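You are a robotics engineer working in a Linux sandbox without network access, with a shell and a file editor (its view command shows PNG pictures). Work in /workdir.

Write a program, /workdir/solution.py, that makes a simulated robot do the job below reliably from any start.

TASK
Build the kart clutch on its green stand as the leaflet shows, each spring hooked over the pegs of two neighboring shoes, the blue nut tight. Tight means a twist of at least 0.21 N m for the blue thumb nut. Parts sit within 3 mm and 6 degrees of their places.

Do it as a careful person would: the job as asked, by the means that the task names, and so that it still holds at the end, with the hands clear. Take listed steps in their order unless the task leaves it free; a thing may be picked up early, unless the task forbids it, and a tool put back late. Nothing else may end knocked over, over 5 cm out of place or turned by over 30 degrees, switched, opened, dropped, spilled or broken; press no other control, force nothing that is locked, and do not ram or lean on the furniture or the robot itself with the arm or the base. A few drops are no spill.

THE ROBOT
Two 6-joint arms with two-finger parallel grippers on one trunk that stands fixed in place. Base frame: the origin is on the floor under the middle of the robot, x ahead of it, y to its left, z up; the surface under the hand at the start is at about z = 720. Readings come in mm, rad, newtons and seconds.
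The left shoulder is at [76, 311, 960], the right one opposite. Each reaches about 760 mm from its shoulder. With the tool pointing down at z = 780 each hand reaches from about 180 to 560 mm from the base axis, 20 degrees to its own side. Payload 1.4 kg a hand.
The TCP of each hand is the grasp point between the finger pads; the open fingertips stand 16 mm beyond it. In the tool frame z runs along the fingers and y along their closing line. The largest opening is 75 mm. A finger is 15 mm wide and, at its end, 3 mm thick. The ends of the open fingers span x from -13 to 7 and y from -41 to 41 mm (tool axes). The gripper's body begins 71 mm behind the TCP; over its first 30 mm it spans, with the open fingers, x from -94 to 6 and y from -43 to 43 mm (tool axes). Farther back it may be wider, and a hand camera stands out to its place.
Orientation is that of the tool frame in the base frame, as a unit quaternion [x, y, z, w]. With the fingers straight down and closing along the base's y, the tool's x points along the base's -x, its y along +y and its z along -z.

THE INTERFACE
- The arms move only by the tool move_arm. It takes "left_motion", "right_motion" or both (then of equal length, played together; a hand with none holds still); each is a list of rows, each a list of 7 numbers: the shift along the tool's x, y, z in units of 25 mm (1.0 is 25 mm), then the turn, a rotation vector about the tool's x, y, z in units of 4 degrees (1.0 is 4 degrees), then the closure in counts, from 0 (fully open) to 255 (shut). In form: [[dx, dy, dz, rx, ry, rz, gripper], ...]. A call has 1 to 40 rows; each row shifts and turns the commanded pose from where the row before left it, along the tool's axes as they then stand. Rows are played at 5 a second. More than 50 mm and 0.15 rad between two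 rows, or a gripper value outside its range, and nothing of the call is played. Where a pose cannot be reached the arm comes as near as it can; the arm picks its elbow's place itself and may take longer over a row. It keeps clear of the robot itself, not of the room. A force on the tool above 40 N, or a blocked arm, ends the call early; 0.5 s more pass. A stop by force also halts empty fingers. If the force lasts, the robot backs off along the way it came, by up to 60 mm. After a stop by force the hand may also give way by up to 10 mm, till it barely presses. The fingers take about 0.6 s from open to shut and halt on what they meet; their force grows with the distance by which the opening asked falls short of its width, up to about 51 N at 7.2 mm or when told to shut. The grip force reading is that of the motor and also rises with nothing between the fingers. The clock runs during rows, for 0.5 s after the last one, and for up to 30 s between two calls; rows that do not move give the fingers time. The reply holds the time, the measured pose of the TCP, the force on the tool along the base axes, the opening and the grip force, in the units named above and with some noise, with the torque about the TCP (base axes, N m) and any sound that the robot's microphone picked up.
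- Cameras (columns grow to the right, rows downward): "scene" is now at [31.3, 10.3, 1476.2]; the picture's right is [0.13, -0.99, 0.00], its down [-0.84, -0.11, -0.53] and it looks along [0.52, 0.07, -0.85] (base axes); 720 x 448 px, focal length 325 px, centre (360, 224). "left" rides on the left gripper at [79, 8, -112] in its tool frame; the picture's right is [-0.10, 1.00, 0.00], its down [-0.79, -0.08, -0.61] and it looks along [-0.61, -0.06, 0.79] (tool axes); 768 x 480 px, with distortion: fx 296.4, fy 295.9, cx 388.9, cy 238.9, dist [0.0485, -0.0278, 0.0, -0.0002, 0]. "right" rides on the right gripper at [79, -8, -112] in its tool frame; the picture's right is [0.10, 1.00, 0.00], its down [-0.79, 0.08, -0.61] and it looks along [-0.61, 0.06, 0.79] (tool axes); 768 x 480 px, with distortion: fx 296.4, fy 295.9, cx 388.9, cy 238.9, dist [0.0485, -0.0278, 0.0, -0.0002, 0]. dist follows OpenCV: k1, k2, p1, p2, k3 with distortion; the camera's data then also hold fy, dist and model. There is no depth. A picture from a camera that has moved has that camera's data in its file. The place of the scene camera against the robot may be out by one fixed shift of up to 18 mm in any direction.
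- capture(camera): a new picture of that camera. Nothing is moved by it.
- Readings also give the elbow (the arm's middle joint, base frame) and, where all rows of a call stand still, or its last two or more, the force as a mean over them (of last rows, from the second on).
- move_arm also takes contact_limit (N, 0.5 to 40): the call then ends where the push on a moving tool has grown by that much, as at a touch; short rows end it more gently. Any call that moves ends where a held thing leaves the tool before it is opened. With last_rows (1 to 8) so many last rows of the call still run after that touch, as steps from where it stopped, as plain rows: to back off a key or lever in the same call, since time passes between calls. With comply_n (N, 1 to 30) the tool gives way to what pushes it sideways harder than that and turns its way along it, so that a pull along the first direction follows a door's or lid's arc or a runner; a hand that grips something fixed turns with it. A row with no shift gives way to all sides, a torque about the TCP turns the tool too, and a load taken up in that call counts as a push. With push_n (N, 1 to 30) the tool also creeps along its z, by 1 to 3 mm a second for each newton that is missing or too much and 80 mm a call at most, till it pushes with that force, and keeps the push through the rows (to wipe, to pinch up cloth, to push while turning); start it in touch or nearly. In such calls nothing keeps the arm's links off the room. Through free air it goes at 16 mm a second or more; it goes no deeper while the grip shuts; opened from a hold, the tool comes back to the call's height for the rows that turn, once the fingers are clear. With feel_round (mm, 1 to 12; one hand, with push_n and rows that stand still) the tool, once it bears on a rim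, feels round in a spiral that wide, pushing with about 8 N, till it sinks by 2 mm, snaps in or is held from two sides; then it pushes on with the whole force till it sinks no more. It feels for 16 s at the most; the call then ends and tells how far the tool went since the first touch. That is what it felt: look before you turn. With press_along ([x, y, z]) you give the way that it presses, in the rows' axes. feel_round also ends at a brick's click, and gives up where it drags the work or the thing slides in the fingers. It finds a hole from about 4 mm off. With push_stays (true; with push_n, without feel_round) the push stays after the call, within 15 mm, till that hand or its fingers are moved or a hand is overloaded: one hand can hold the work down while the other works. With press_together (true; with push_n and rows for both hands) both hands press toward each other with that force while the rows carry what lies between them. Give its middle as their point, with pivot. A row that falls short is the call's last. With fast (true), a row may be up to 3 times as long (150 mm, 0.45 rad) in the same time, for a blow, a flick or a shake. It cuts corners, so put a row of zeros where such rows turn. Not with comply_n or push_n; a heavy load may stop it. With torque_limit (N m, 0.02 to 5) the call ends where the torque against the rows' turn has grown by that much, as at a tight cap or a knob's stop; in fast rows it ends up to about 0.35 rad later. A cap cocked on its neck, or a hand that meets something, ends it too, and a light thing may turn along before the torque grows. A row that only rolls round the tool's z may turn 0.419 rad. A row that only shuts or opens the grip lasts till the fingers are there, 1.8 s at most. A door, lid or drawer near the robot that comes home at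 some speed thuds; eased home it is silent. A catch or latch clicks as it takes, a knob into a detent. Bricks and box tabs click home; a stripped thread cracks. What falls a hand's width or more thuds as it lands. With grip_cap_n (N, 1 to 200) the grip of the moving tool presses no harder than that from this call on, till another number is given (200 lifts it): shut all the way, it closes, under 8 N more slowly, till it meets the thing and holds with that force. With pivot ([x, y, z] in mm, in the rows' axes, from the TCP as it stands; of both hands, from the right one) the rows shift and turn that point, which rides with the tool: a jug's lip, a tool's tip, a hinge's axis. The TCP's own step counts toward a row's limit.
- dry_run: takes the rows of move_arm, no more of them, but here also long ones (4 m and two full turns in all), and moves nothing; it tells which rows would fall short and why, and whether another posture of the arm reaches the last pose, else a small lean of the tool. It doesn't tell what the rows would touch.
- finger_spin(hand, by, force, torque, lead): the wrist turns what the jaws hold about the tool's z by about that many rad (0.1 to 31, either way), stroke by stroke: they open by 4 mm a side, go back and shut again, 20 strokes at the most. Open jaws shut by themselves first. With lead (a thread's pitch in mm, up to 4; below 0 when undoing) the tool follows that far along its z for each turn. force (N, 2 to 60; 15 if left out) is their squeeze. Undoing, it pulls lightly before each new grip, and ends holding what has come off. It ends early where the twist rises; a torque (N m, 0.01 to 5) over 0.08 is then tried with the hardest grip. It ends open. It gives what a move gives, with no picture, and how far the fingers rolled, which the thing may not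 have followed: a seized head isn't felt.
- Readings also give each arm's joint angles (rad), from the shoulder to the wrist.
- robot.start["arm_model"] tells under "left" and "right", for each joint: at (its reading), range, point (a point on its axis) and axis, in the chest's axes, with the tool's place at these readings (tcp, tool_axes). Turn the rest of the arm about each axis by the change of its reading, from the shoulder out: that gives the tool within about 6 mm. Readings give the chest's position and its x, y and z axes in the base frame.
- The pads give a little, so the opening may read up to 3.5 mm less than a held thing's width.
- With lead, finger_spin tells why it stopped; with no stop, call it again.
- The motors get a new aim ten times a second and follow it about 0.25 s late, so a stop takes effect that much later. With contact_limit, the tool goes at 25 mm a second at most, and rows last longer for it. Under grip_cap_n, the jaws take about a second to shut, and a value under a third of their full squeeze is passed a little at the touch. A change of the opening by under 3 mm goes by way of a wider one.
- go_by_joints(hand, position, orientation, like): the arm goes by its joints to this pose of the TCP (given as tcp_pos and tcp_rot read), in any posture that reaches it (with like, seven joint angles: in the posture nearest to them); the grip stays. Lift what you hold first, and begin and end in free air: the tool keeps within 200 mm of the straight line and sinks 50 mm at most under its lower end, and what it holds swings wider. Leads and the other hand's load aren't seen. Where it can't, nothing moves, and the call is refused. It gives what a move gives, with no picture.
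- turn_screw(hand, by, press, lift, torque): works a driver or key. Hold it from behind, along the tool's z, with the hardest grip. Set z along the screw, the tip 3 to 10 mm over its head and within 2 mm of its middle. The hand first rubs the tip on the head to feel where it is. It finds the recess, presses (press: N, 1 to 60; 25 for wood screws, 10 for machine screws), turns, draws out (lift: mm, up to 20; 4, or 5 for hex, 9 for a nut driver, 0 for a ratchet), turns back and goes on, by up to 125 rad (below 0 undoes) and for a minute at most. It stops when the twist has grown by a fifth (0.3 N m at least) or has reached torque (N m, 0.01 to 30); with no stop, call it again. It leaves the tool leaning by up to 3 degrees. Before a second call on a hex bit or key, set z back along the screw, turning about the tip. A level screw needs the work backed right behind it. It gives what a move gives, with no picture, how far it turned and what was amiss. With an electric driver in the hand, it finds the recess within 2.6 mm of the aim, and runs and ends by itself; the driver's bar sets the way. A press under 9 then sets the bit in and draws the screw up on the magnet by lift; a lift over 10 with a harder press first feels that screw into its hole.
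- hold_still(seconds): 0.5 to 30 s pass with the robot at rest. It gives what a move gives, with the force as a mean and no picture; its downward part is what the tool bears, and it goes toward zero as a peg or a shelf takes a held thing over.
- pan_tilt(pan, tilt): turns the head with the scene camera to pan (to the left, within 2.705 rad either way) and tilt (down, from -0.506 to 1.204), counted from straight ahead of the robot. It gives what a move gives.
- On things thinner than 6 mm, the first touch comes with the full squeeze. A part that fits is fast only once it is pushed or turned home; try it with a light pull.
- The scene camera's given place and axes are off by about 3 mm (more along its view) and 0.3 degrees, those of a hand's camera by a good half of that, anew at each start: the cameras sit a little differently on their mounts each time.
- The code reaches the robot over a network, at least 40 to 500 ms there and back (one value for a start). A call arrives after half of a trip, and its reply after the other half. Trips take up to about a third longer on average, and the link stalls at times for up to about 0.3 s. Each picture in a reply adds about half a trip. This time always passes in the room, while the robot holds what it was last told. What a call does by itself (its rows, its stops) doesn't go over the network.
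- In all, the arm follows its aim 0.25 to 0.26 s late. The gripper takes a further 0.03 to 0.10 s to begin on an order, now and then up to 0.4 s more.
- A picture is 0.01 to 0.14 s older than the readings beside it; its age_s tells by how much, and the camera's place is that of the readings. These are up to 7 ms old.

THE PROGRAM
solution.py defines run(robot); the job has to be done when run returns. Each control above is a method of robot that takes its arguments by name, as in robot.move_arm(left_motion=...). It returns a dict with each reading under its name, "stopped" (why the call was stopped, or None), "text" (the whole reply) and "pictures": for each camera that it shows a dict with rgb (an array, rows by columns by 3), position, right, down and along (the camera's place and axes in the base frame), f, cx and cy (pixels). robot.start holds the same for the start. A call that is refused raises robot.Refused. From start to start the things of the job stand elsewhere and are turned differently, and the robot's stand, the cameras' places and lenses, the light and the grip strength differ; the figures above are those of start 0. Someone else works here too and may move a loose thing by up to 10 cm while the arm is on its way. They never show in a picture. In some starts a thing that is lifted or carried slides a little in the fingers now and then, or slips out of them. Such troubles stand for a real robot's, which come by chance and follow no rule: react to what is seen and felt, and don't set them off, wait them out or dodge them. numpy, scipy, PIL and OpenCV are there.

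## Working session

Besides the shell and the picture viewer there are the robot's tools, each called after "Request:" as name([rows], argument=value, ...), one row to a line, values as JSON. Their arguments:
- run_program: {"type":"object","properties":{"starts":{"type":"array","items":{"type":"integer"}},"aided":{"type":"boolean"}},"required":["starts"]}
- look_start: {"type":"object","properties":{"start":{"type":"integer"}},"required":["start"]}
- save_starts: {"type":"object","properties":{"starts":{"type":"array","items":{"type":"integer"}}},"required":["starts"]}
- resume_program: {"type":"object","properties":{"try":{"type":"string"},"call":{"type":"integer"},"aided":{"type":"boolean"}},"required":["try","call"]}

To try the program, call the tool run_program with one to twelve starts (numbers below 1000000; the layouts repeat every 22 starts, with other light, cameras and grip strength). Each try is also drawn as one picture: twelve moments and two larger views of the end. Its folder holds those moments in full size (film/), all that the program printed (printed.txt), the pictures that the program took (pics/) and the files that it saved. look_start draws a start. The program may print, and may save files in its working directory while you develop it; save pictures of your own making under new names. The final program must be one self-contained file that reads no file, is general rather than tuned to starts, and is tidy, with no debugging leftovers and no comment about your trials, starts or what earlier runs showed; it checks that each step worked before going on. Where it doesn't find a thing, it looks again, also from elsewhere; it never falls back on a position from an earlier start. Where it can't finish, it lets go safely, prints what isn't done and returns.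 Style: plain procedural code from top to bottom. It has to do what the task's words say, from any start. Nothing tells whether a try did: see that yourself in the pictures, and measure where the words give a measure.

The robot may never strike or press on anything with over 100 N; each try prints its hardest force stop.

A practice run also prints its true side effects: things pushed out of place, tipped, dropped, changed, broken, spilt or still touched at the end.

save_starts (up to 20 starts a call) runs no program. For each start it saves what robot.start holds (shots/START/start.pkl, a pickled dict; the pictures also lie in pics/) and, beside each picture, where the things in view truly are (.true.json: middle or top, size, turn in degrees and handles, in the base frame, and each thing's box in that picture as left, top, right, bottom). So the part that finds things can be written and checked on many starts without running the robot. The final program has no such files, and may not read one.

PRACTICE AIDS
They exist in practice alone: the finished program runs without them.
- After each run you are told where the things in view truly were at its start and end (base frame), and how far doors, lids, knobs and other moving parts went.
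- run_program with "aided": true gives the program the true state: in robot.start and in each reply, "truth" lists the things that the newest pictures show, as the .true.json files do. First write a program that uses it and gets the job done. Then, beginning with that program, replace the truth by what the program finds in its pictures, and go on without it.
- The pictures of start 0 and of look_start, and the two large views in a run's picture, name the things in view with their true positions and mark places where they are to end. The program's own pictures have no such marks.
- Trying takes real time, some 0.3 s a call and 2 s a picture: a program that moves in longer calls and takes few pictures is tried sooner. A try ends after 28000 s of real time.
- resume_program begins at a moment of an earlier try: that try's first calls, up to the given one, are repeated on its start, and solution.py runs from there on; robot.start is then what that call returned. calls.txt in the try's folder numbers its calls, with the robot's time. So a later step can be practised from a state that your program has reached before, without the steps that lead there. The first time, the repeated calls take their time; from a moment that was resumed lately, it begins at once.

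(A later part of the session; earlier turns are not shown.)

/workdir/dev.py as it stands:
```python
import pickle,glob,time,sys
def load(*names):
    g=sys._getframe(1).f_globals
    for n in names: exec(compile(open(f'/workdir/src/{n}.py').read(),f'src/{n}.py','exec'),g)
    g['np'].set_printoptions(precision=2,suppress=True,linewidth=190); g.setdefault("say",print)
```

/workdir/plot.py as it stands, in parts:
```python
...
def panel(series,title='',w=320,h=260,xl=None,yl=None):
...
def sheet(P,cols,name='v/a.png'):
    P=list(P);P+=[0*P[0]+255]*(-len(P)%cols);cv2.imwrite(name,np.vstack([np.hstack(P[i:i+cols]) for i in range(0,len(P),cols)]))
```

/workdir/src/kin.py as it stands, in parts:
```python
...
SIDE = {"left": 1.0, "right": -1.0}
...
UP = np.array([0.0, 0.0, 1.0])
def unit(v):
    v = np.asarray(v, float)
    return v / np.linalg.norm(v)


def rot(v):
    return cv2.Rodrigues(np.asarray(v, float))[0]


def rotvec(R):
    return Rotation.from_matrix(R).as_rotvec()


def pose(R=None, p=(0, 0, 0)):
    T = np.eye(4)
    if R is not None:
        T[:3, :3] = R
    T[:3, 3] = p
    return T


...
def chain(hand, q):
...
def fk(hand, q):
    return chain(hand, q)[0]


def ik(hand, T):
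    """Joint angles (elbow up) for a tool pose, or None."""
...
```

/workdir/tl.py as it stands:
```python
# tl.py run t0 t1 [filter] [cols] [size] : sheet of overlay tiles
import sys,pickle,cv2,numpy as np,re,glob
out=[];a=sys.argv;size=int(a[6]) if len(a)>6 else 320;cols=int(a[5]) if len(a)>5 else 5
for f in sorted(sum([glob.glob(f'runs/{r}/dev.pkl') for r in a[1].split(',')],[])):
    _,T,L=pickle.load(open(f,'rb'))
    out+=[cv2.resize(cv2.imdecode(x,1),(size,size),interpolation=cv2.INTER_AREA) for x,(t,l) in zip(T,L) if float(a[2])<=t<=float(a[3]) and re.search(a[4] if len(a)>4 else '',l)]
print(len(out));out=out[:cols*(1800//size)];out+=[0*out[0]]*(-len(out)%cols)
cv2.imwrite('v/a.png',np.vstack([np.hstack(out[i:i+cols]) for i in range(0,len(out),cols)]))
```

View /workdir/v/a.png

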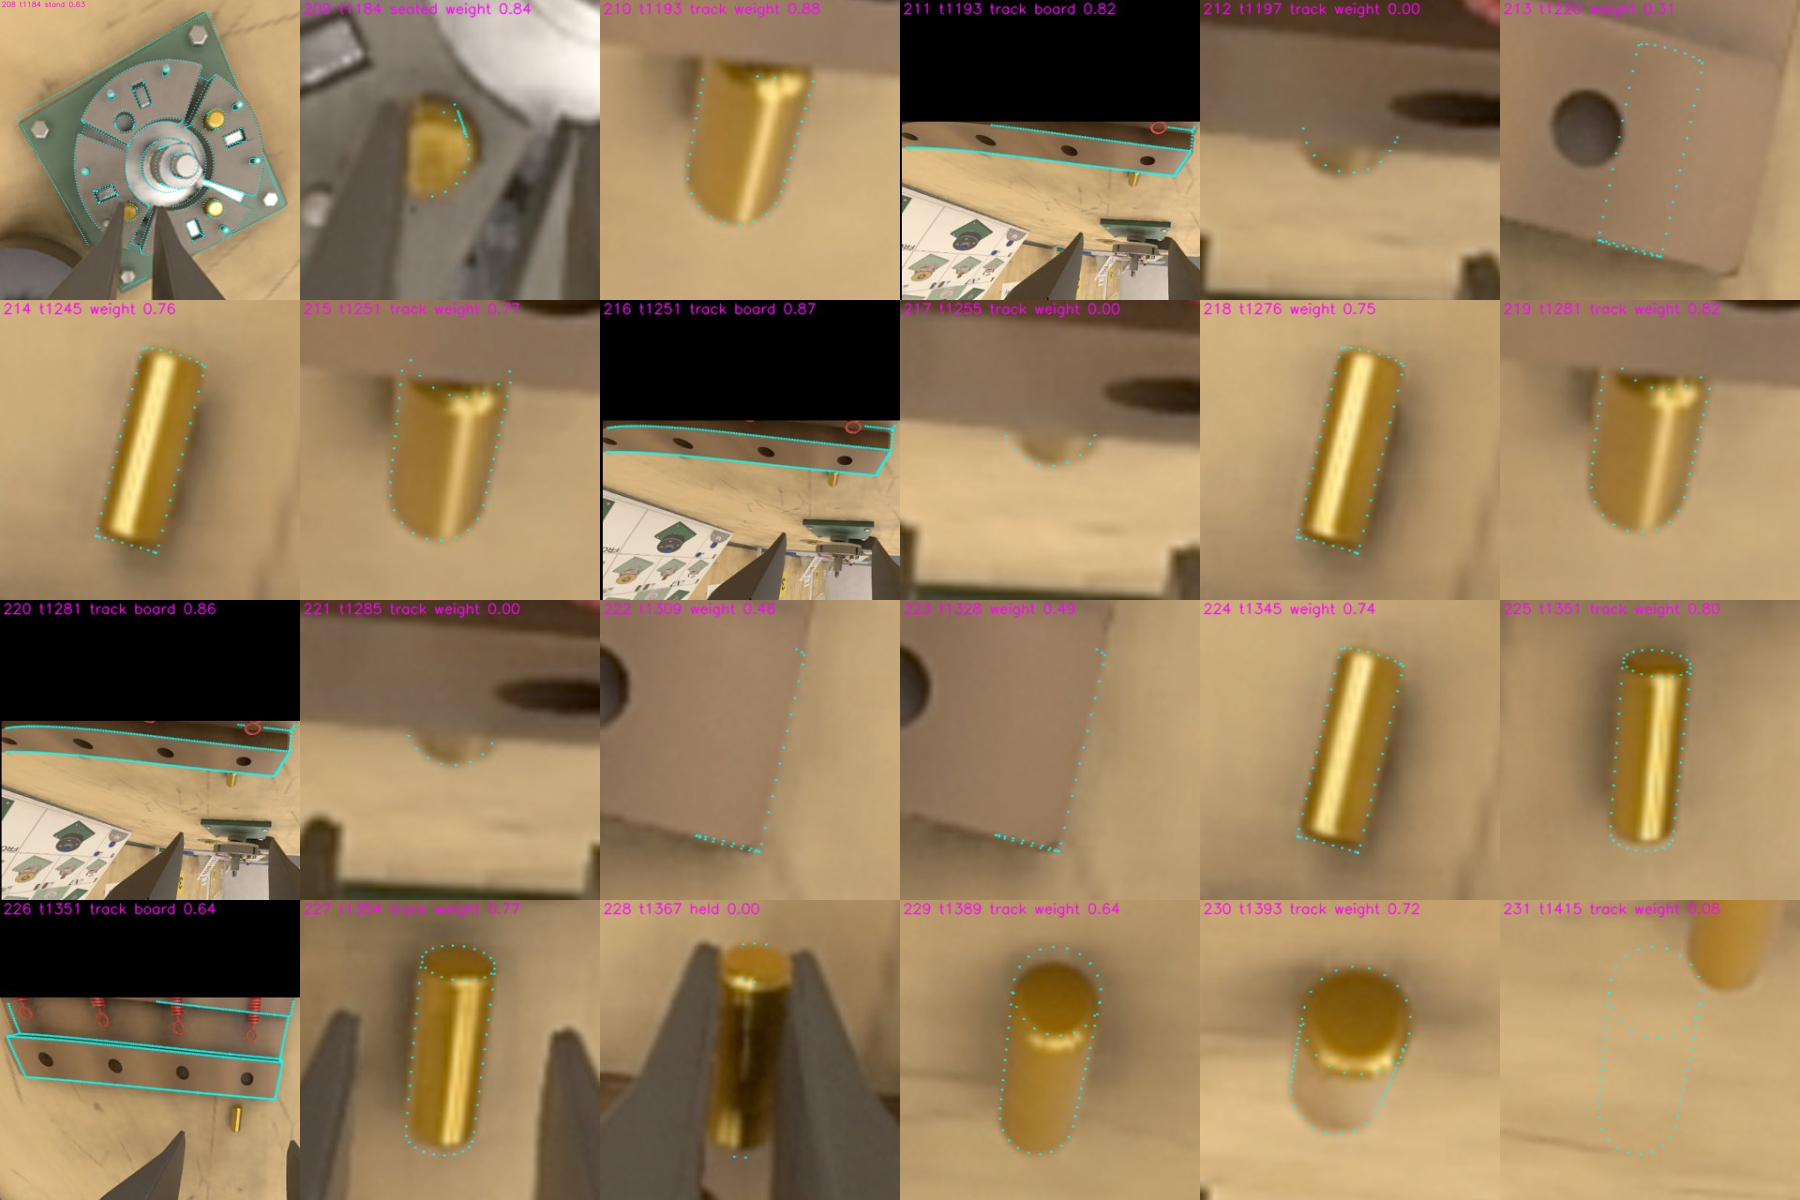

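```bash
cd /workdir && ls shots | tr '\n' ' '; python3 - <<'E'
import json,glob
for s in sorted(map(int,[x.split('/')[-1] for x in glob.glob('/workdir/shots/*')])):
    seen={}
    for f in glob.glob(f'/workdir/shots/{s}/**/*.true.json',recursive=True):
        d=json.load(open(f))
        for t in (d if isinstance(d,list) else d.get('things',d)): seen[(t['name'],tuple(t.get('centre',t.get('top',[]))))]=t
    odd=[(t['name'],t['centre'],t.get('tilt')) for t in seen.values() if t.get('tilt',0)>5]
    far=[(t['name'].split()[-1],int(t['centre'][0]),int(t['centre'][1])) for t in seen.values() if 'centre' in t and min(((t['centre'][0]-60)**2+(abs(t['centre'][1])-300)**2)**.5,999)>640]
    print(s,len(seen),odd,far)
print(set(k[0] for k in seen))
E
grep -A12 -i 'side effect' runs/016_start17/printed.txt | head; ls runs/016_start17
```

```text
0 1 10 11 12 13 14 15 16 17 18 19 2 3 4 5 6 7 8 9 0 16 [] [('weight', 724, -192), ('shoe', 670, 49)]
1 16 [('brass weight', [390.0, -186.0, 725.0], 90)] []
2 16 [] []
3 16 [] []
4 16 [] []
5 16 [] [('weight', 706, -368)]
6 16 [] [('weight', 698, -162)]
7 16 [] [('weight', 703, -37)]
8 16 [] [('shoe', 726, -184)]
9 16 [] []
10 16 [] []
11 16 [] []
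12 16 [] [('weight', 677, -15)]
13 16 [] [('weight', 687, 98), ('weight', 655, 27)]
14 16 [] [('shoe', 761, -312)]
15 16 [] []
16 16 [] [('shoe', 682, -82), ('drum', 694, 95)]
17 16 [('brass weight', [499.0, -276.0, 725.0], 90)] [('plate', 675, -13)]
18 16 [] [('weight', 698, -184), ('bush', 732, 421)]
19 16 [] [('shoe', 663, -47)]
{'clutch shoe', 'black spacer', 'bronze bush', 'gold grease guard', 'brass weight', 'red spring', 'clutch drum', 'drive plate'}
calls.pkl
calls.txt
dev.pkl
film
film.png
log.txt
pics
printed.txt
snaps.pkl
solution.py
```

View /workdir/runs/016_start17/film.png

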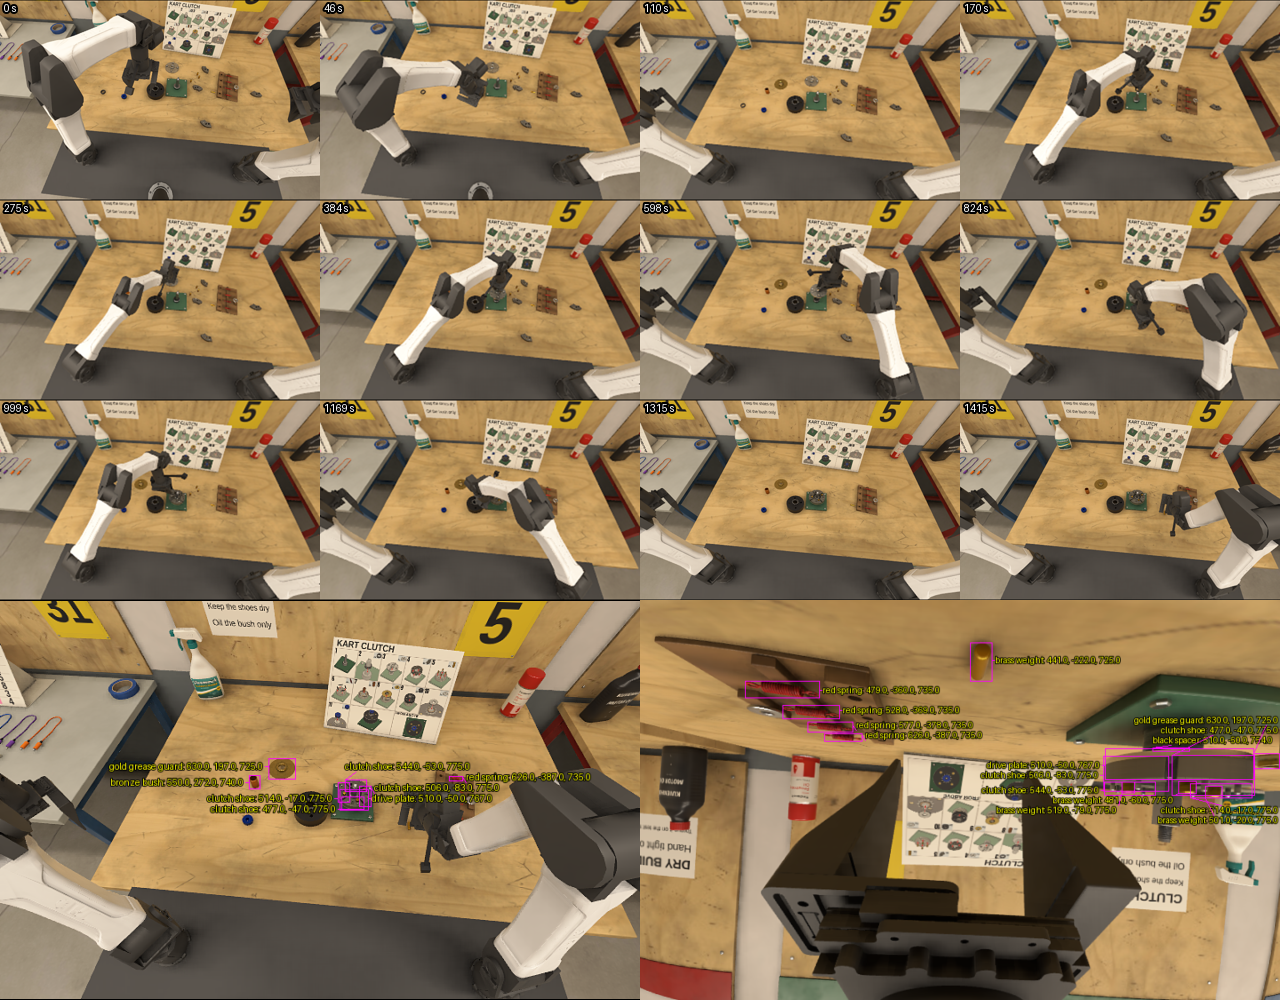

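```bash
cd /workdir && awk '($1>=186 && $1<=300) || ($1>=869 && $1<=890)' runs/016_start17/log.txt | cut -c1-250; python3 tl.py 016_start17 187 295 '' 6 300; cp v/a.png v/b.png;  python3 tl.py 016_start17 870 906 '' 6 300; python3 -c "
import cv2,numpy as np
cv2.imwrite('v/a.png',np.vstack([cv2.imread('v/b.png'),cv2.imread('v/a.png')]))"; python3 - <<'E'
import pickle,numpy as np
np.set_printoptions(precision=3,suppress=True,linewidth=200)
C,D=pickle.load(open('/workdir/runs/016_start17/calls.pkl','rb'))
for n,name,kw,r,aims in C:
    if 196<r['t']<216 and name=='move_arm': print(n,r['t'],r['right_tcp_pos'],r['right_ft_force'],r['right_joint angles'],aims['right'],r['right_opening'],r['stopped'])
E
```

```text
 186 STOP left stopped in row 5 (left hand): the held thing left the tool; the commanded pose is now the measured one ["left joints allow a turn about the tool's z of: [1.92, -2.094]", 'stopped in row 5 (left hand): the held thing left the tool; the 
 186   stand 0.63 [508.32 -40.92 719.01] [ 1.38 -0.57 -1.49] [-0.06  0.06  0.42]
 186   seated 0.75 [ 0.78 -1.06 -1.43]
 186 # 67 plate
 186 # 67 plate
 186 pick plate [671.87   1.18 719.98] right w 27.2 tilt 51 way 135 cost 2.6
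 212   down [13.95 -0.06 11.52]
 213   grip 0.1 27.2 44.3 [12.94  3.4  11.43]
 214 SETBACK the plate is not where it was
 214 # 77 plate
 250 seek plate [673.63   3.34 720.09] True
 250 # 85 plate
 250 # 85 plate
 250 pick plate [673.63   3.34 720.09] left w 27.2 tilt 51 way 165 cost 5.0
 275   down [ 2.54 -0.91  1.24]
 276   grip 26.5 27.2 58.3 [ 2.63 -1.24  1.25]
 279   held 0.50 [-3.77  0.3  -0.67] [ 0.23 -0.11 -0.23] opening 26.5
 279 # 95 plate
 279 relay plate inf
 290   set down [2.3  0.37 1.22]
 294 # 100 plate
 294 pick plate [452.39 400.49 720.  ] left w 27.2 tilt 24 way 60 cost 1.1
 869   stand 0.75 [508.11 -38.77 720.23] [-0.32  0.46  0.51] [-0.05  0.21  0.08]
 869     adjust plate 0.74 [0.04 0.08 0.04] -0.1
 869     adjust shoe 0.81 [ 0.12 -0.05  0.08] 0.4
 869   seated 0.83 [ 0.   -0.5   0.74]
 869 # 351 shoe
 869 pick shoe [ 672.33 -221.88  720.31] right w 30.4 tilt 57 way 180 cost 5.6
 886   down [1.86 1.18 3.64]
 887   grip 2.5 30.4 57.9 [2.01 1.28 3.64]
 889 SETBACK the shoe is not where it was
 889 # 360 shoe
6
3Traceback (most recent call last):
  File "<stdin>", line 5, in <module>
KeyError: 't'
```

View /workdir/v/a.png

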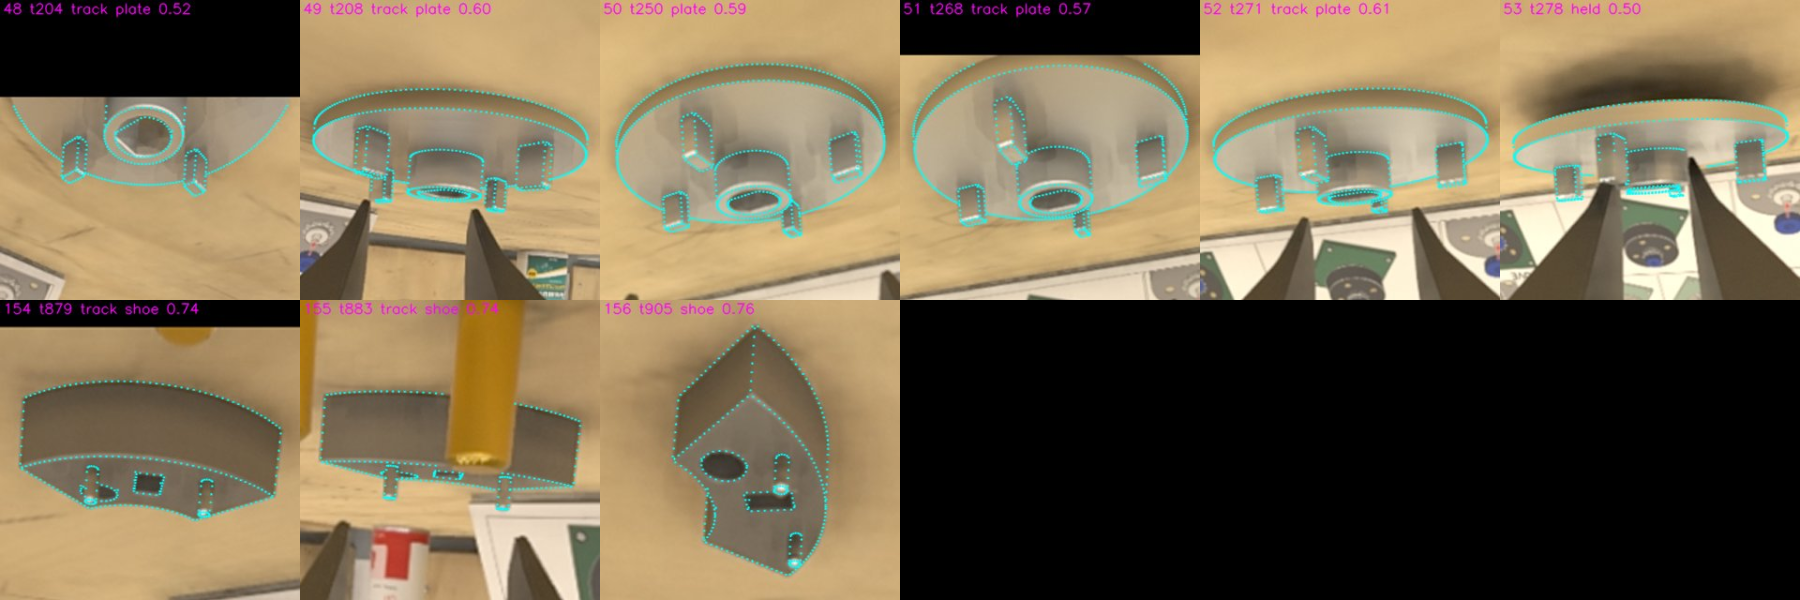

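```bash
cd /workdir && cat > t52.py <<'E'
import sys,pickle,glob,collections
from dev import *
load('kin')
import numpy as np
np.set_printoptions(precision=2,suppress=True,linewidth=200)
rows=[]
for f in sorted(glob.glob('runs/016*/calls.pkl')):
    C,D=pickle.load(open(f,'rb'))
    G=collections.defaultdict(list)
    for hand,start,goal,aim,q,way,load_,push,free,n,fr in D[30:]:
        if not free: continue
        A,B,Q=[fk(hand,x)[:3,3] for x in (start,goal,q)]
        d=B-A;L=np.linalg.norm(d)
        if L>45: k='far'
        elif d[2]<0: k='down%d v%d'%(min(L//6,3)*6, 0 if L/n<2.3 else 1 if L/n<3.5 else 2)
        else: k='up'
        r=unit(np.r_[B[:2]-[60,300*SIDE[hand]],0]);e=Q-B
        G[hand[0]+' '+k].append([e@r,e@np.cross(UP,r),e[2]]); rows.append((k,[e@r,e@np.cross(UP,r),e[2]],(goal-q)*1e3*way,abs(goal-start)*1e3,abs(goal-start)*1e3/n))
    print(f, '; '.join('%s n%d sd%s'%(k,len(v),np.std(v,0).round(1)) for k,v in sorted(G.items()) if len(v)>25))
for k in sorted(set(r[0] for r in rows)):
    v=np.array([r[1] for r in rows if r[0]==k]);print(k,len(v),'mean',v.mean(0),'sd',v.std(0))
M=np.array([r[2] for r in rows if r[0]!='far']);S=np.array([r[3] for r in rows if r[0]!='far'])
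for j in range(6):
    print(j,[(b,(int(m.sum()),round(M[m,j].mean(),1),round(M[m,j].std(),1))) for a,b in zip([0,1.2,3,6,10,20,40],[1.2,3,6,10,20,40,999]) for m in [(S[:,j]>=a)&(S[:,j]<b)] if m.sum()>10])
E
python3 t52.py | sed 's/np.float64//g'
```

```text
runs/016_start1/calls.pkl l down6 v0 n30 sd[1.4 0.7 1.3]; l far n57 sd[2.  1.3 2.1]; l up n40 sd[2.7 1.1 3.6]; r far n39 sd[2.  1.2 1.9]
runs/016_start11/calls.pkl l down6 v0 n88 sd[0.7 0.8 1.9]; l far n34 sd[1.8 1.2 1.2]; r far n29 sd[1.9 1.1 2.2]
runs/016_start14/calls.pkl l far n36 sd[2.2 1.7 3.1]; l up n30 sd[2.  1.2 2.7]; r down6 v0 n27 sd[1.4 1.  2.1]; r far n48 sd[1.2 1.3 1.8]; r up n26 sd[1.9 0.7 2.2]
runs/016_start17/calls.pkl r far n62 sd[2.1 1.4 2.8]; r up n29 sd[2.1 1.  3.1]
runs/016_start2/calls.pkl l down6 v0 n109 sd[1.2 0.7 1.5]; l far n50 sd[2.1 1.6 1.7]; l up n41 sd[1.4 1.  1.5]; r far n40 sd[2.4 1.2 3.6]
runs/016_start3/calls.pkl l far n63 sd[1.7 1.5 5.3]; l up n27 sd[1.4 1.  1.2]; r far n41 sd[1.2 1.4 1.1]
runs/016_start4/calls.pkl l far n61 sd[2.9 1.6 1.8]; l up n30 sd[1.3 0.9 1.5]; r far n71 sd[1.3 1.2 1.8]
runs/016_start5/calls.pkl l far n36 sd[2.2 1.3 2.3]; l up n34 sd[2.4 0.8 3.4]; r down18 v2 n30 sd[1.  1.4 1.4]; r far n67 sd[1.6 1.8 1.7]; r up n88 sd[1.2 0.8 1.3]
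down0 v0 51 mean [-0.33  0.21 -0.16] sd [1.44 0.94 1.11]
down0 v1 6 mean [-0.55  0.09  0.1 ] sd [2.12 0.69 2.3 ]
down12 v0 53 mean [0.28 0.09 0.47] sd [1.41 0.89 2.36]
down12 v1 63 mean [0.2  0.22 0.37] sd [1.41 1.1  1.48]
down12 v2 45 mean [-0.08 -0.07  0.18] sd [1.29 1.15 2.18]
down18 v0 20 mean [-0.06  0.2  -0.77] sd [1.72 0.84 3.26]
down18 v1 6 mean [0.36 0.27 0.32] sd [1.5  0.49 1.07]
down18 v2 157 mean [-0.03  0.33 -0.22] sd [1.61 1.11 1.71]
down6 v0 350 mean [-0.22 -0.05 -0.13] sd [1.24 0.87 1.84]
down6 v1 29 mean [-0.31 -0.06 -0.16] sd [1.58 1.09 2.36]
down6 v2 39 mean [-0.53 -0.14 -0.43] sd [1.27 1.05 1.64]
far 749 mean [ 0.24 -0.02  0.04] sd [1.97 1.45 2.63]
up 445 mean [-0.44  0.01  0.06] sd [1.84 1.   2.41]
0 [(1.2, (397, (-0.6), (1.2))), (3, (465, (-1.0), (1.9))), (6, (254, (-0.1), (2.4))), (10, (55, (0.6), (2.1))), (20, (36, (0.6), (2.9))), (999, (55, (1.1), (2.3)))]
1 [(1.2, (46, (-1.5), (3.7))), (3, (64, (-2.0), (3.4))), (6, (122, (-1.0), (3.7))), (10, (155, (0.2), (4.2))), (20, (287, (0.9), (5.1))), (40, (167, (-0.9), (5.3))), (999, (423, (0.3), (4.4)))]
2 [(1.2, (13, (-3.9), (6.9))), (3, (17, (-0.1), (6.3))), (6, (52, (-1.5), (7.6))), (10, (100, (-1.7), (7.0))), (20, (395, (1.0), (8.0))), (40, (488, (1.0), (7.5))), (999, (198, (0.6), (9.9)))]
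3 [(6, (17, (-3.2), (4.9))), (10, (23, (-0.5), (5.4))), (20, (98, (1.1), (6.9))), (40, (467, (0.6), (6.6))), (999, (649, (-0.1), (6.7)))]
4 [(1.2, (452, (-1.1), (1.6))), (3, (422, (-0.8), (2.1))), (6, (200, (0.8), (2.2))), (10, (57, (3.2), (2.8))), (20, (19, (2.3), (3.8))), (999, (105, (0.8), (2.8)))]
5 [(1.2, (454, (-1.2), (1.6))), (3, (369, (-0.7), (1.7))), (6, (200, (0.5), (2.2))), (10, (74, (0.7), (2.8))), (20, (37, (1.7), (2.7))), (40, (21, (1.1), (3.2)))]
```

```bash
cd /workdir && cat plot.py; cat > t53.py <<'E'
import sys,pickle,glob,collections
from dev import *
load('kin')
import numpy as np
np.set_printoptions(precision=2,suppress=True,linewidth=200)
rows=[]
for f in sorted(glob.glob('runs/016*/calls.pkl')):
    C,D=pickle.load(open(f,'rb'))
    M=np.array([(goal-q)*1e3 for hand,start,goal,aim,q,way,load_,push,free,n,fr in D[30:] if free and abs(goal-q).max()<.03])
    print(f,M.std(0),'sum',M[:,1:4].sum(1).std().round(2),np.corrcoef(M[:,1:4].T)[[0,0,1],[1,2,2]], np.corrcoef(M[:,0],M[:,5])[0,1].round(2))
C,D=pickle.load(open('runs/016_start2/calls.pkl','rb'))
print(C[700][1:3],C[700][3].keys()); print(C[700][3]['text'])
E
python3 t53.py
```

```text
import numpy as np,cv2
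COL={'r':(0,0,230),'b':(230,80,0),'g':(0,160,0),'k':(0,0,0),'m':(200,0,200),'c':(200,200,0),'y':(0,170,220)}
def panel(series,title='',w=320,h=260,xl=None,yl=None):
    im=np.full((h,w,3),255,np.uint8)
    series=[s for s in series if len(s[0])]
    if not series: return im
    X=np.concatenate([s[0] for s in series]);Y=np.concatenate([s[1] for s in series])
    x0,x1=xl or (X.min()-1e-6,X.max()+1e-6);y0,y1=yl or (Y.min()-1e-6,Y.max()+1e-6)
    f=lambda x,y:(int(38+(x-x0)/(x1-x0)*(w-46)),int(h-18-(y-y0)/(y1-y0)*(h-38)))
    def ticks(a,b):
        s=10**np.floor(np.log10((b-a)/3));s*=[1,2,5,10][int(np.searchsorted([1.6,3.2,7],(b-a)/3/s))];return np.arange(np.ceil(a/s),b/s)*s
    for t in ticks(x0,x1): cv2.line(im,f(t,y0),f(t,y1),(225,)*3);cv2.putText(im,'%g'%round(t,6),(f(t,y0)[0]-8,h-4),0,.35,(0,0,0))
    for t in ticks(y0,y1): cv2.line(im,f(x0,t),f(x1,t),(225,)*3);cv2.putText(im,'%g'%round(t,6),(1,f(x0,t)[1]+3),0,.35,(0,0,0))
    for s in series:
        c=COL[s[2][0]];P=[f(x,y) for x,y in zip(s[0],s[1])]
        if '-' in s[2]:
            for a,b in zip(P,P[1:]): cv2.line(im,a,b,c,1,cv2.LINE_AA)
        for k,p in enumerate(P): cv2.circle(im,p,int(s[3][k]) if len(s)>3 else 2,c,-1,cv2.LINE_AA)
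    cv2.putText(im,title,(40,12),0,.42,(0,0,0));return im
def sheet(P,cols,name='v/a.png'):
    P=list(P);P+=[0*P[0]+255]*(-len(P)%cols);cv2.imwrite(name,np.vstack([np.hstack(P[i:i+cols]) for i in range(0,len(P),cols)]))
runs/016_start1/calls.pkl [2.8  4.76 7.66 7.28 3.28 3.32] sum 7.59 [-0.55  0.5  -0.64] 0.24
runs/016_start11/calls.pkl [2.01 3.66 6.16 6.26 2.69 2.15] sum 5.23 [-0.45  0.28 -0.72] 0.18
runs/016_start14/calls.pkl [2.62 5.42 8.49 6.95 2.44 2.74] sum 7.34 [-0.49  0.34 -0.65] 0.26
runs/016_start17/calls.pkl [2.14 5.7  8.81 6.93 2.67 2.82] sum 6.87 [-0.51  0.39 -0.74] 0.31
runs/016_start2/calls.pkl [2.25 4.77 8.18 6.03 2.88 2.45] sum 5.86 [-0.58  0.37 -0.69] 0.28
runs/016_start3/calls.pkl [ 2.96  5.14 10.13  7.5   3.04  3.28] sum 4.77 [-0.75  0.47 -0.79] 0.57
runs/016_start4/calls.pkl [2.53 5.85 8.86 6.08 3.54 3.41] sum 6.17 [-0.77  0.31 -0.5 ] 0.45
runs/016_start5/calls.pkl [2.51 3.81 5.78 5.58 2.86 2.56] sum 6.96 [-0.4   0.39 -0.45] 0.14
('move_arm', {'left_motion': [[0.093, -0.072, 0.104, -0.207, 0.093, 0.118, 255.0], [0.008, 0.003, 0.109, -0.006, -0.02, 0.007, 255.0], [0.009, 0.003, 0.108, -0.006, -0.021, 0.007, 255.0], [0.008, 0.003, 0.108, -0.006, -0.021, 0.007, 255.0], [0.008, 0.003, 0.094, -0.005, -0.018, 0.006, 255.0], [0.004, 0.001, 0.051, -0.003, -0.01, 0.003, 255.0], [0.002, 0.0, 0.018, -0.001, -0.003, 0.001, 255.0], [0.0, 0.0, 0.0, 0.0, 0.0, 0.0, 255.0], [0.0, 0.0, 0.0, 0.0, 0.0, 0.0, 255.0], [0.0, 0.0, 0.0, 0.0, 0.0, 0.0, 255.0]]}) dict_keys(['stopped', 'text', 't', 'left_tcp_pos', 'left_tcp_rot', 'left_ft_force', 'left_mean force', 'left_wrist_torque', 'left_opening', 'left_grasp_force', 'left_joint angles', 'left_elbow', 'right_tcp_pos', 'right_tcp_rot', 'right_ft_force', 'right_mean force', 'right_wrist_torque', 'right_opening', 'right_grasp_force',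 'right_joint angles', 'right_elbow', "left joints allow a turn about the tool's z of", 'chest position', 'chest axes', 'head pan, tilt'])
t: 1551.9
left_tcp_pos: [456.2, 96.8, 835.7]
left_tcp_rot: [0.274, 0.953, -0.037, 0.123]
left_ft_force: [-1.7, 1.8, 6.0]
left_mean force: [-2.15, 1.49, 5.75]
left_wrist_torque: [-0.07, 0.11, 0.0]
left_opening: 32.5
left_grasp_force: 50.4
left_joint angles: [0.473, 0.693, 0.0, 1.457, 0.733, 1.545, -0.084]
left_elbow: [228.3, 214.3, 1160.5]
right_tcp_pos: [218.3, -564.1, 971.0]
right_tcp_rot: [0.485, 0.874, -0.012, 0.011]
right_ft_force: [-0.8, -0.3, 0.3]
right_mean force: [0.2, -0.31, -0.06]
right_wrist_torque: [-0.03, -0.02, -0.01]
right_opening: 74.8
right_grasp_force: 0.0
right_joint angles: [-1.023, 0.278, 0.0, 1.539, 1.295, 1.581, -0.01]
right_elbow: [109.7, -380.0, 1212.5]
left joints allow a turn about the tool's z of: [1.92, -2.094]
chest position: [-0.0, -0.0, 960.0]
chest axes: [[1.0, 0.0, 0.0001], [0.0, 1.0, 0.0], [-0.0001, 0.0, 1.0]]
head pan, tilt: [0.101, 0.998]
```

```bash
cd /workdir && cat > t54.py <<'E'
import sys,pickle,glob,collections
from dev import *
load('kin')
import numpy as np
from plot import *
np.set_printoptions(precision=2,suppress=True,linewidth=200)
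def series(run,hand):
    C,D=pickle.load(open(f'runs/{run}/calls.pkl','rb'))
    D=[d for d in D if d[0]==hand];T=None;out=[];di=0;cum=np.zeros(6)
    for n,name,kw,r,aims in C:
        if name!='move_arm' or hand+'_motion' not in kw: continue
        rows=np.array(kw[hand+'_motion'])
        q=np.delete(np.array(r[hand+'_joint angles']),2)
        if T is None or r['stopped']: T=fk(hand,aims[hand]) if T is None else fk(hand,q); seg=len(out); continue
        for s in rows: T=T@pose(rot(np.radians(4*s[3:6])),25*s[:3])
        if not abs(rows[:,:6]).max(): continue
        m=[j for j in range(di,min(di+4,len(D))) if abs(D[j][4]-q).max()<.002]
        if not m:
            m=[j for j in range(di,len(D)) if abs(D[j][4]-q).max()<.002]
            if not m: continue
        d=D[m[0]];di=m[0]+1
        _,start,goal,aim,qq,way,load_,push,free,nn,fr=d
        miss=goal-qq
        # lead as commanded before correction
        implied=fk(hand,ik(hand,fk(hand,aims[hand]))-miss)
        out.append(dict(t=r['t'],e=np.r_[implied[:3,3]-T[:3,3],1e3*rotvec(implied[:3,:3]@T[:3,:3].T)],free=free or (fk(hand,goal)[2,3]>fk(hand,start)[2,3]+5),rows=rows,T=T,seg=seg,q=qq,miss=miss,way=way,goal=goal,start=start))
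    return out
if __name__=='__main__':
    P=[]
    for run,hand,a,b in (('016_start2','left',1400,2000),('016_start2','left',0,900),('016_start5','right',400,800),('016_start4','left',300,730)):
        o=[x for x in series(run,hand) if x['free'] and a<x['t']<b]
        t=np.array([x['t'] for x in o]);E=np.array([x['e'] for x in o])
        P+=[panel([(t,E[:,k],c+'-') for k,c in enumerate('rgb')],run+' pos',900,400),panel([(t,E[:,3+k],c+'-') for k,c in enumerate('rgb')],'rot',900,400)]
    sheet(P,2)
E
python3 t54.py
```

```text
(no output)
```

View /workdir/v/a.png

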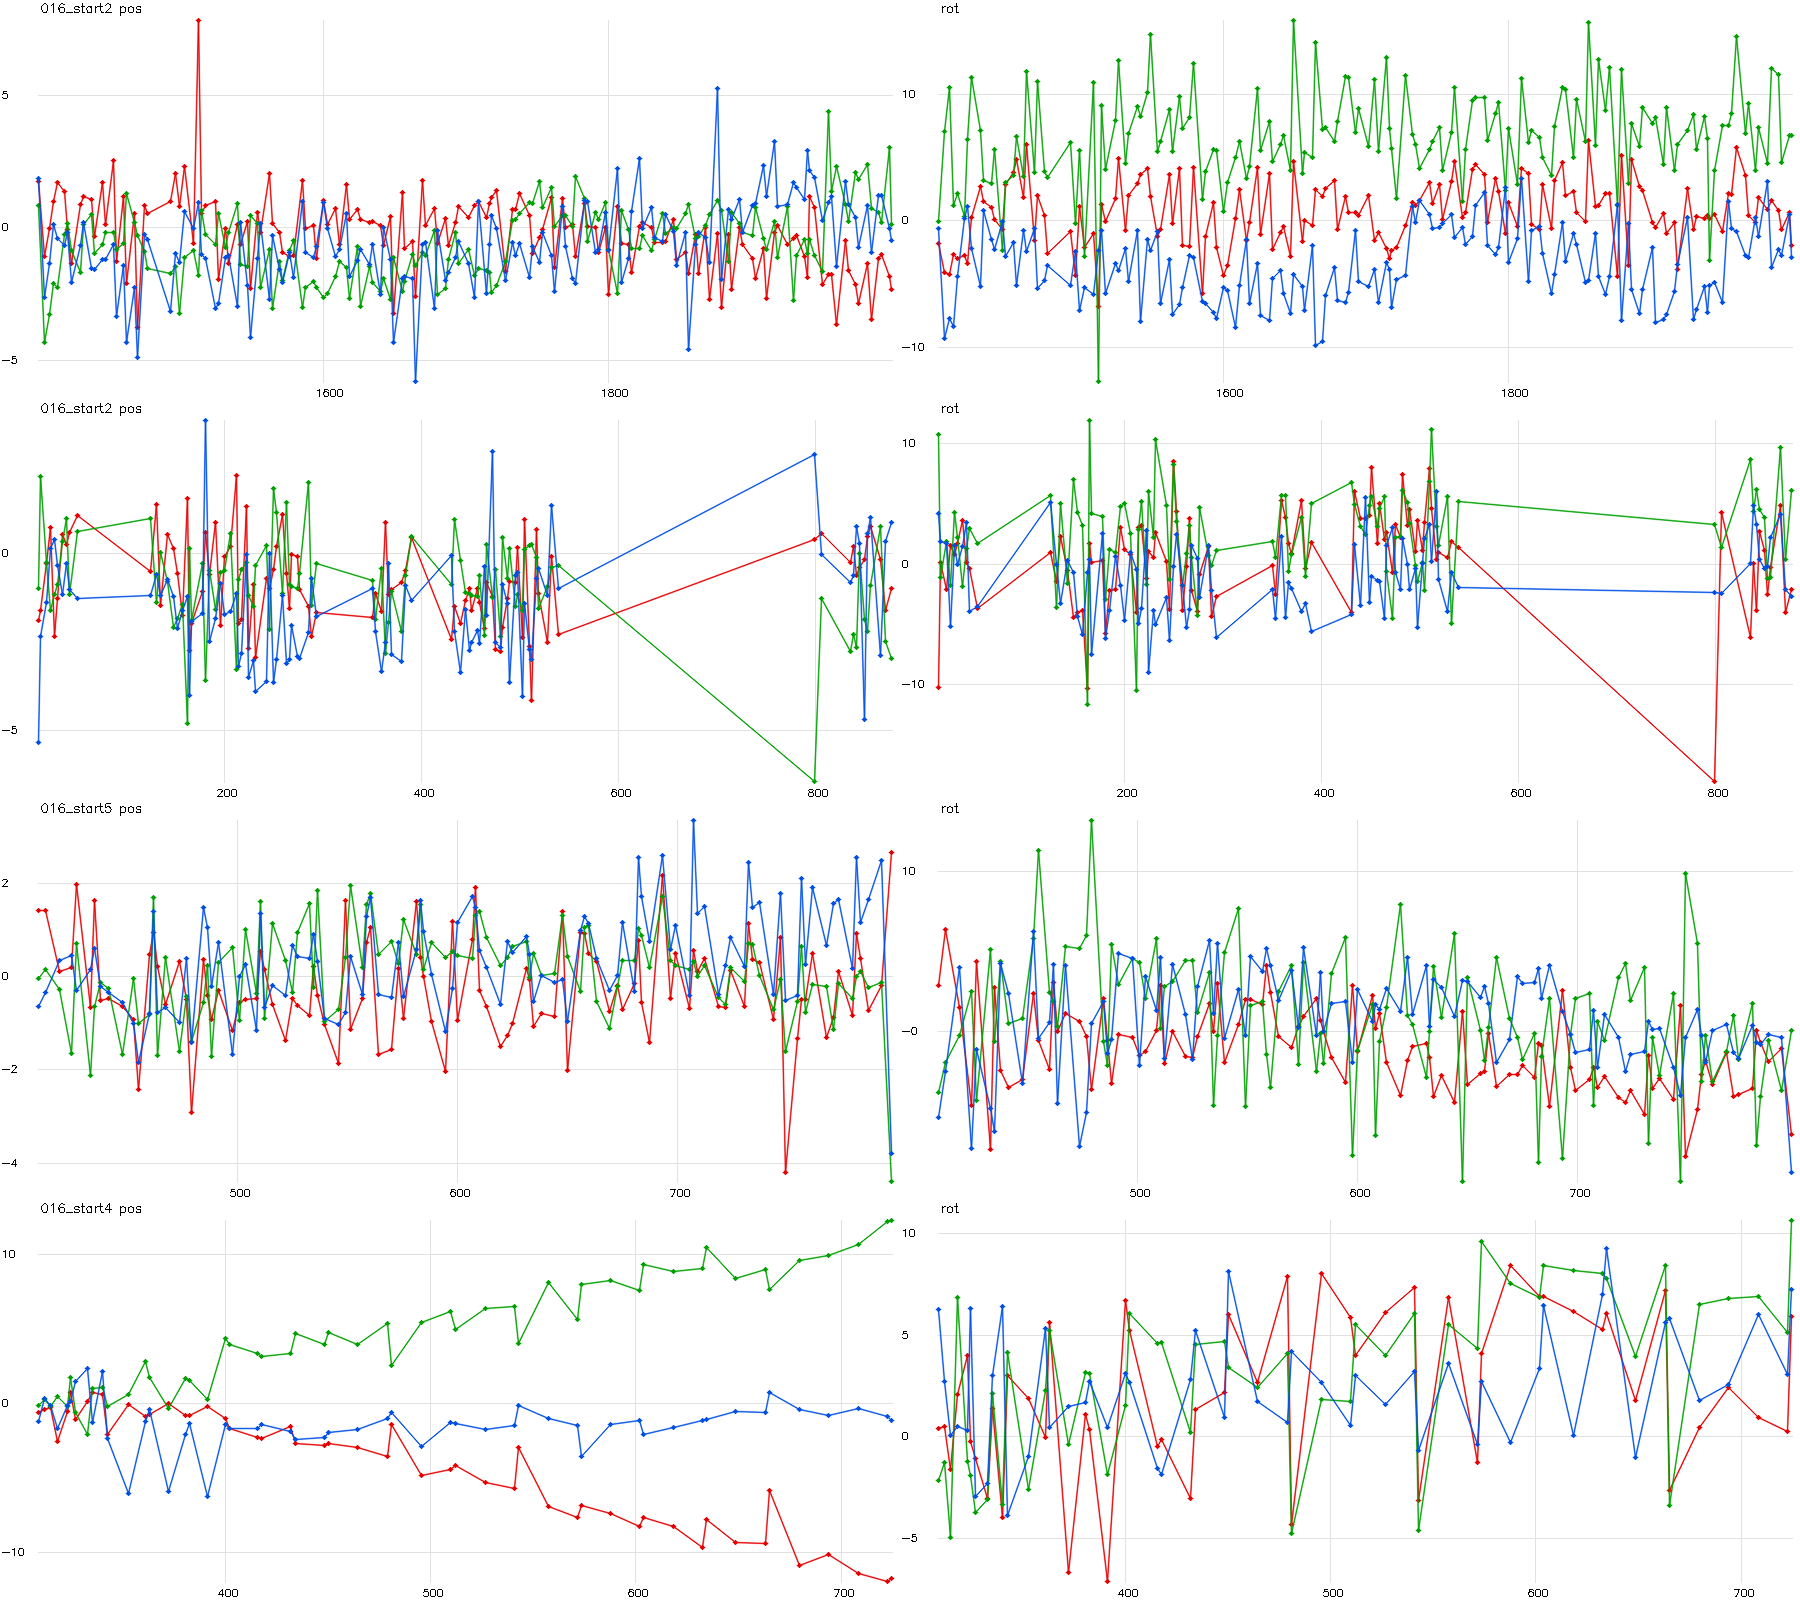

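```bash
cd /workdir && cat > t55.py <<'E'
import sys,pickle,glob,collections
from dev import *
load('kin','cal')
import numpy as np
from plot import *
np.set_printoptions(precision=2,suppress=True,linewidth=200)
K=np.array([80.,80,80,10,10,10])
run,hand,a,b=sys.argv[1],sys.argv[2],float(sys.argv[3]),float(sys.argv[4])
C,D=pickle.load(open(f'runs/{run}/calls.pkl','rb'))
D=[d for d in D if d[0]==hand];di=0;O=[]
for n,name,kw,r,aims in C:
    if name!='move_arm' or hand+'_motion' not in kw or not a<r['t']<b or hand+'_mean force' not in r: continue
    q=np.delete(np.array(r[hand+'_joint angles']),2)
    m=[j for j in range(di,len(D)) if abs(D[j][4]-q).max()<.0025]
    if not m or not abs(np.array(kw[hand+'_motion'])[:,:6]).max(): continue
    _,start,goal,aim,qq,way,load_,push,free,nn,fr=D[m[0]];di=m[0]+1
    if not free or fk(hand,goal)[2,3]>fk(hand,start)[2,3] or np.linalg.norm(fk(hand,goal)[:3,3]-fk(hand,start)[:3,3])>15: continue
    T,P,A=chain(hand,qq)
    J=np.vstack([np.cross(A,T[:3,3]-P).T*1e-3,A.T])
    tau=-J.T@np.r_[r[hand+'_mean force'],r[hand+'_wrist_torque']]
    O.append(np.r_[(aim-qq)*1e3,tau/K*1e3,(q-qq)*1e3])
O=np.array(O);print(len(O),O.mean(0),O.std(0),sep='\n')
sheet([panel([(O[:,j],O[:,6+j],'r')],'J%d believed lag vs force lag'%(j+1),500,400) for j in range(6)],3)
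E
python3 t55.py 016_start2 left 1400 2400
```

```text
107
[  2.42  20.15  10.82 -13.58  -2.59  -0.02   1.1    8.68   5.5    0.27  -4.26   0.7   -0.13  -0.07  -0.06  -0.04  -0.05   0.01]
[ 3.37 12.22  8.17  4.66  7.67  9.66  2.33  4.62  9.6  59.68  8.81  7.23  0.55  0.51  0.45  0.43  0.31  0.36]
```

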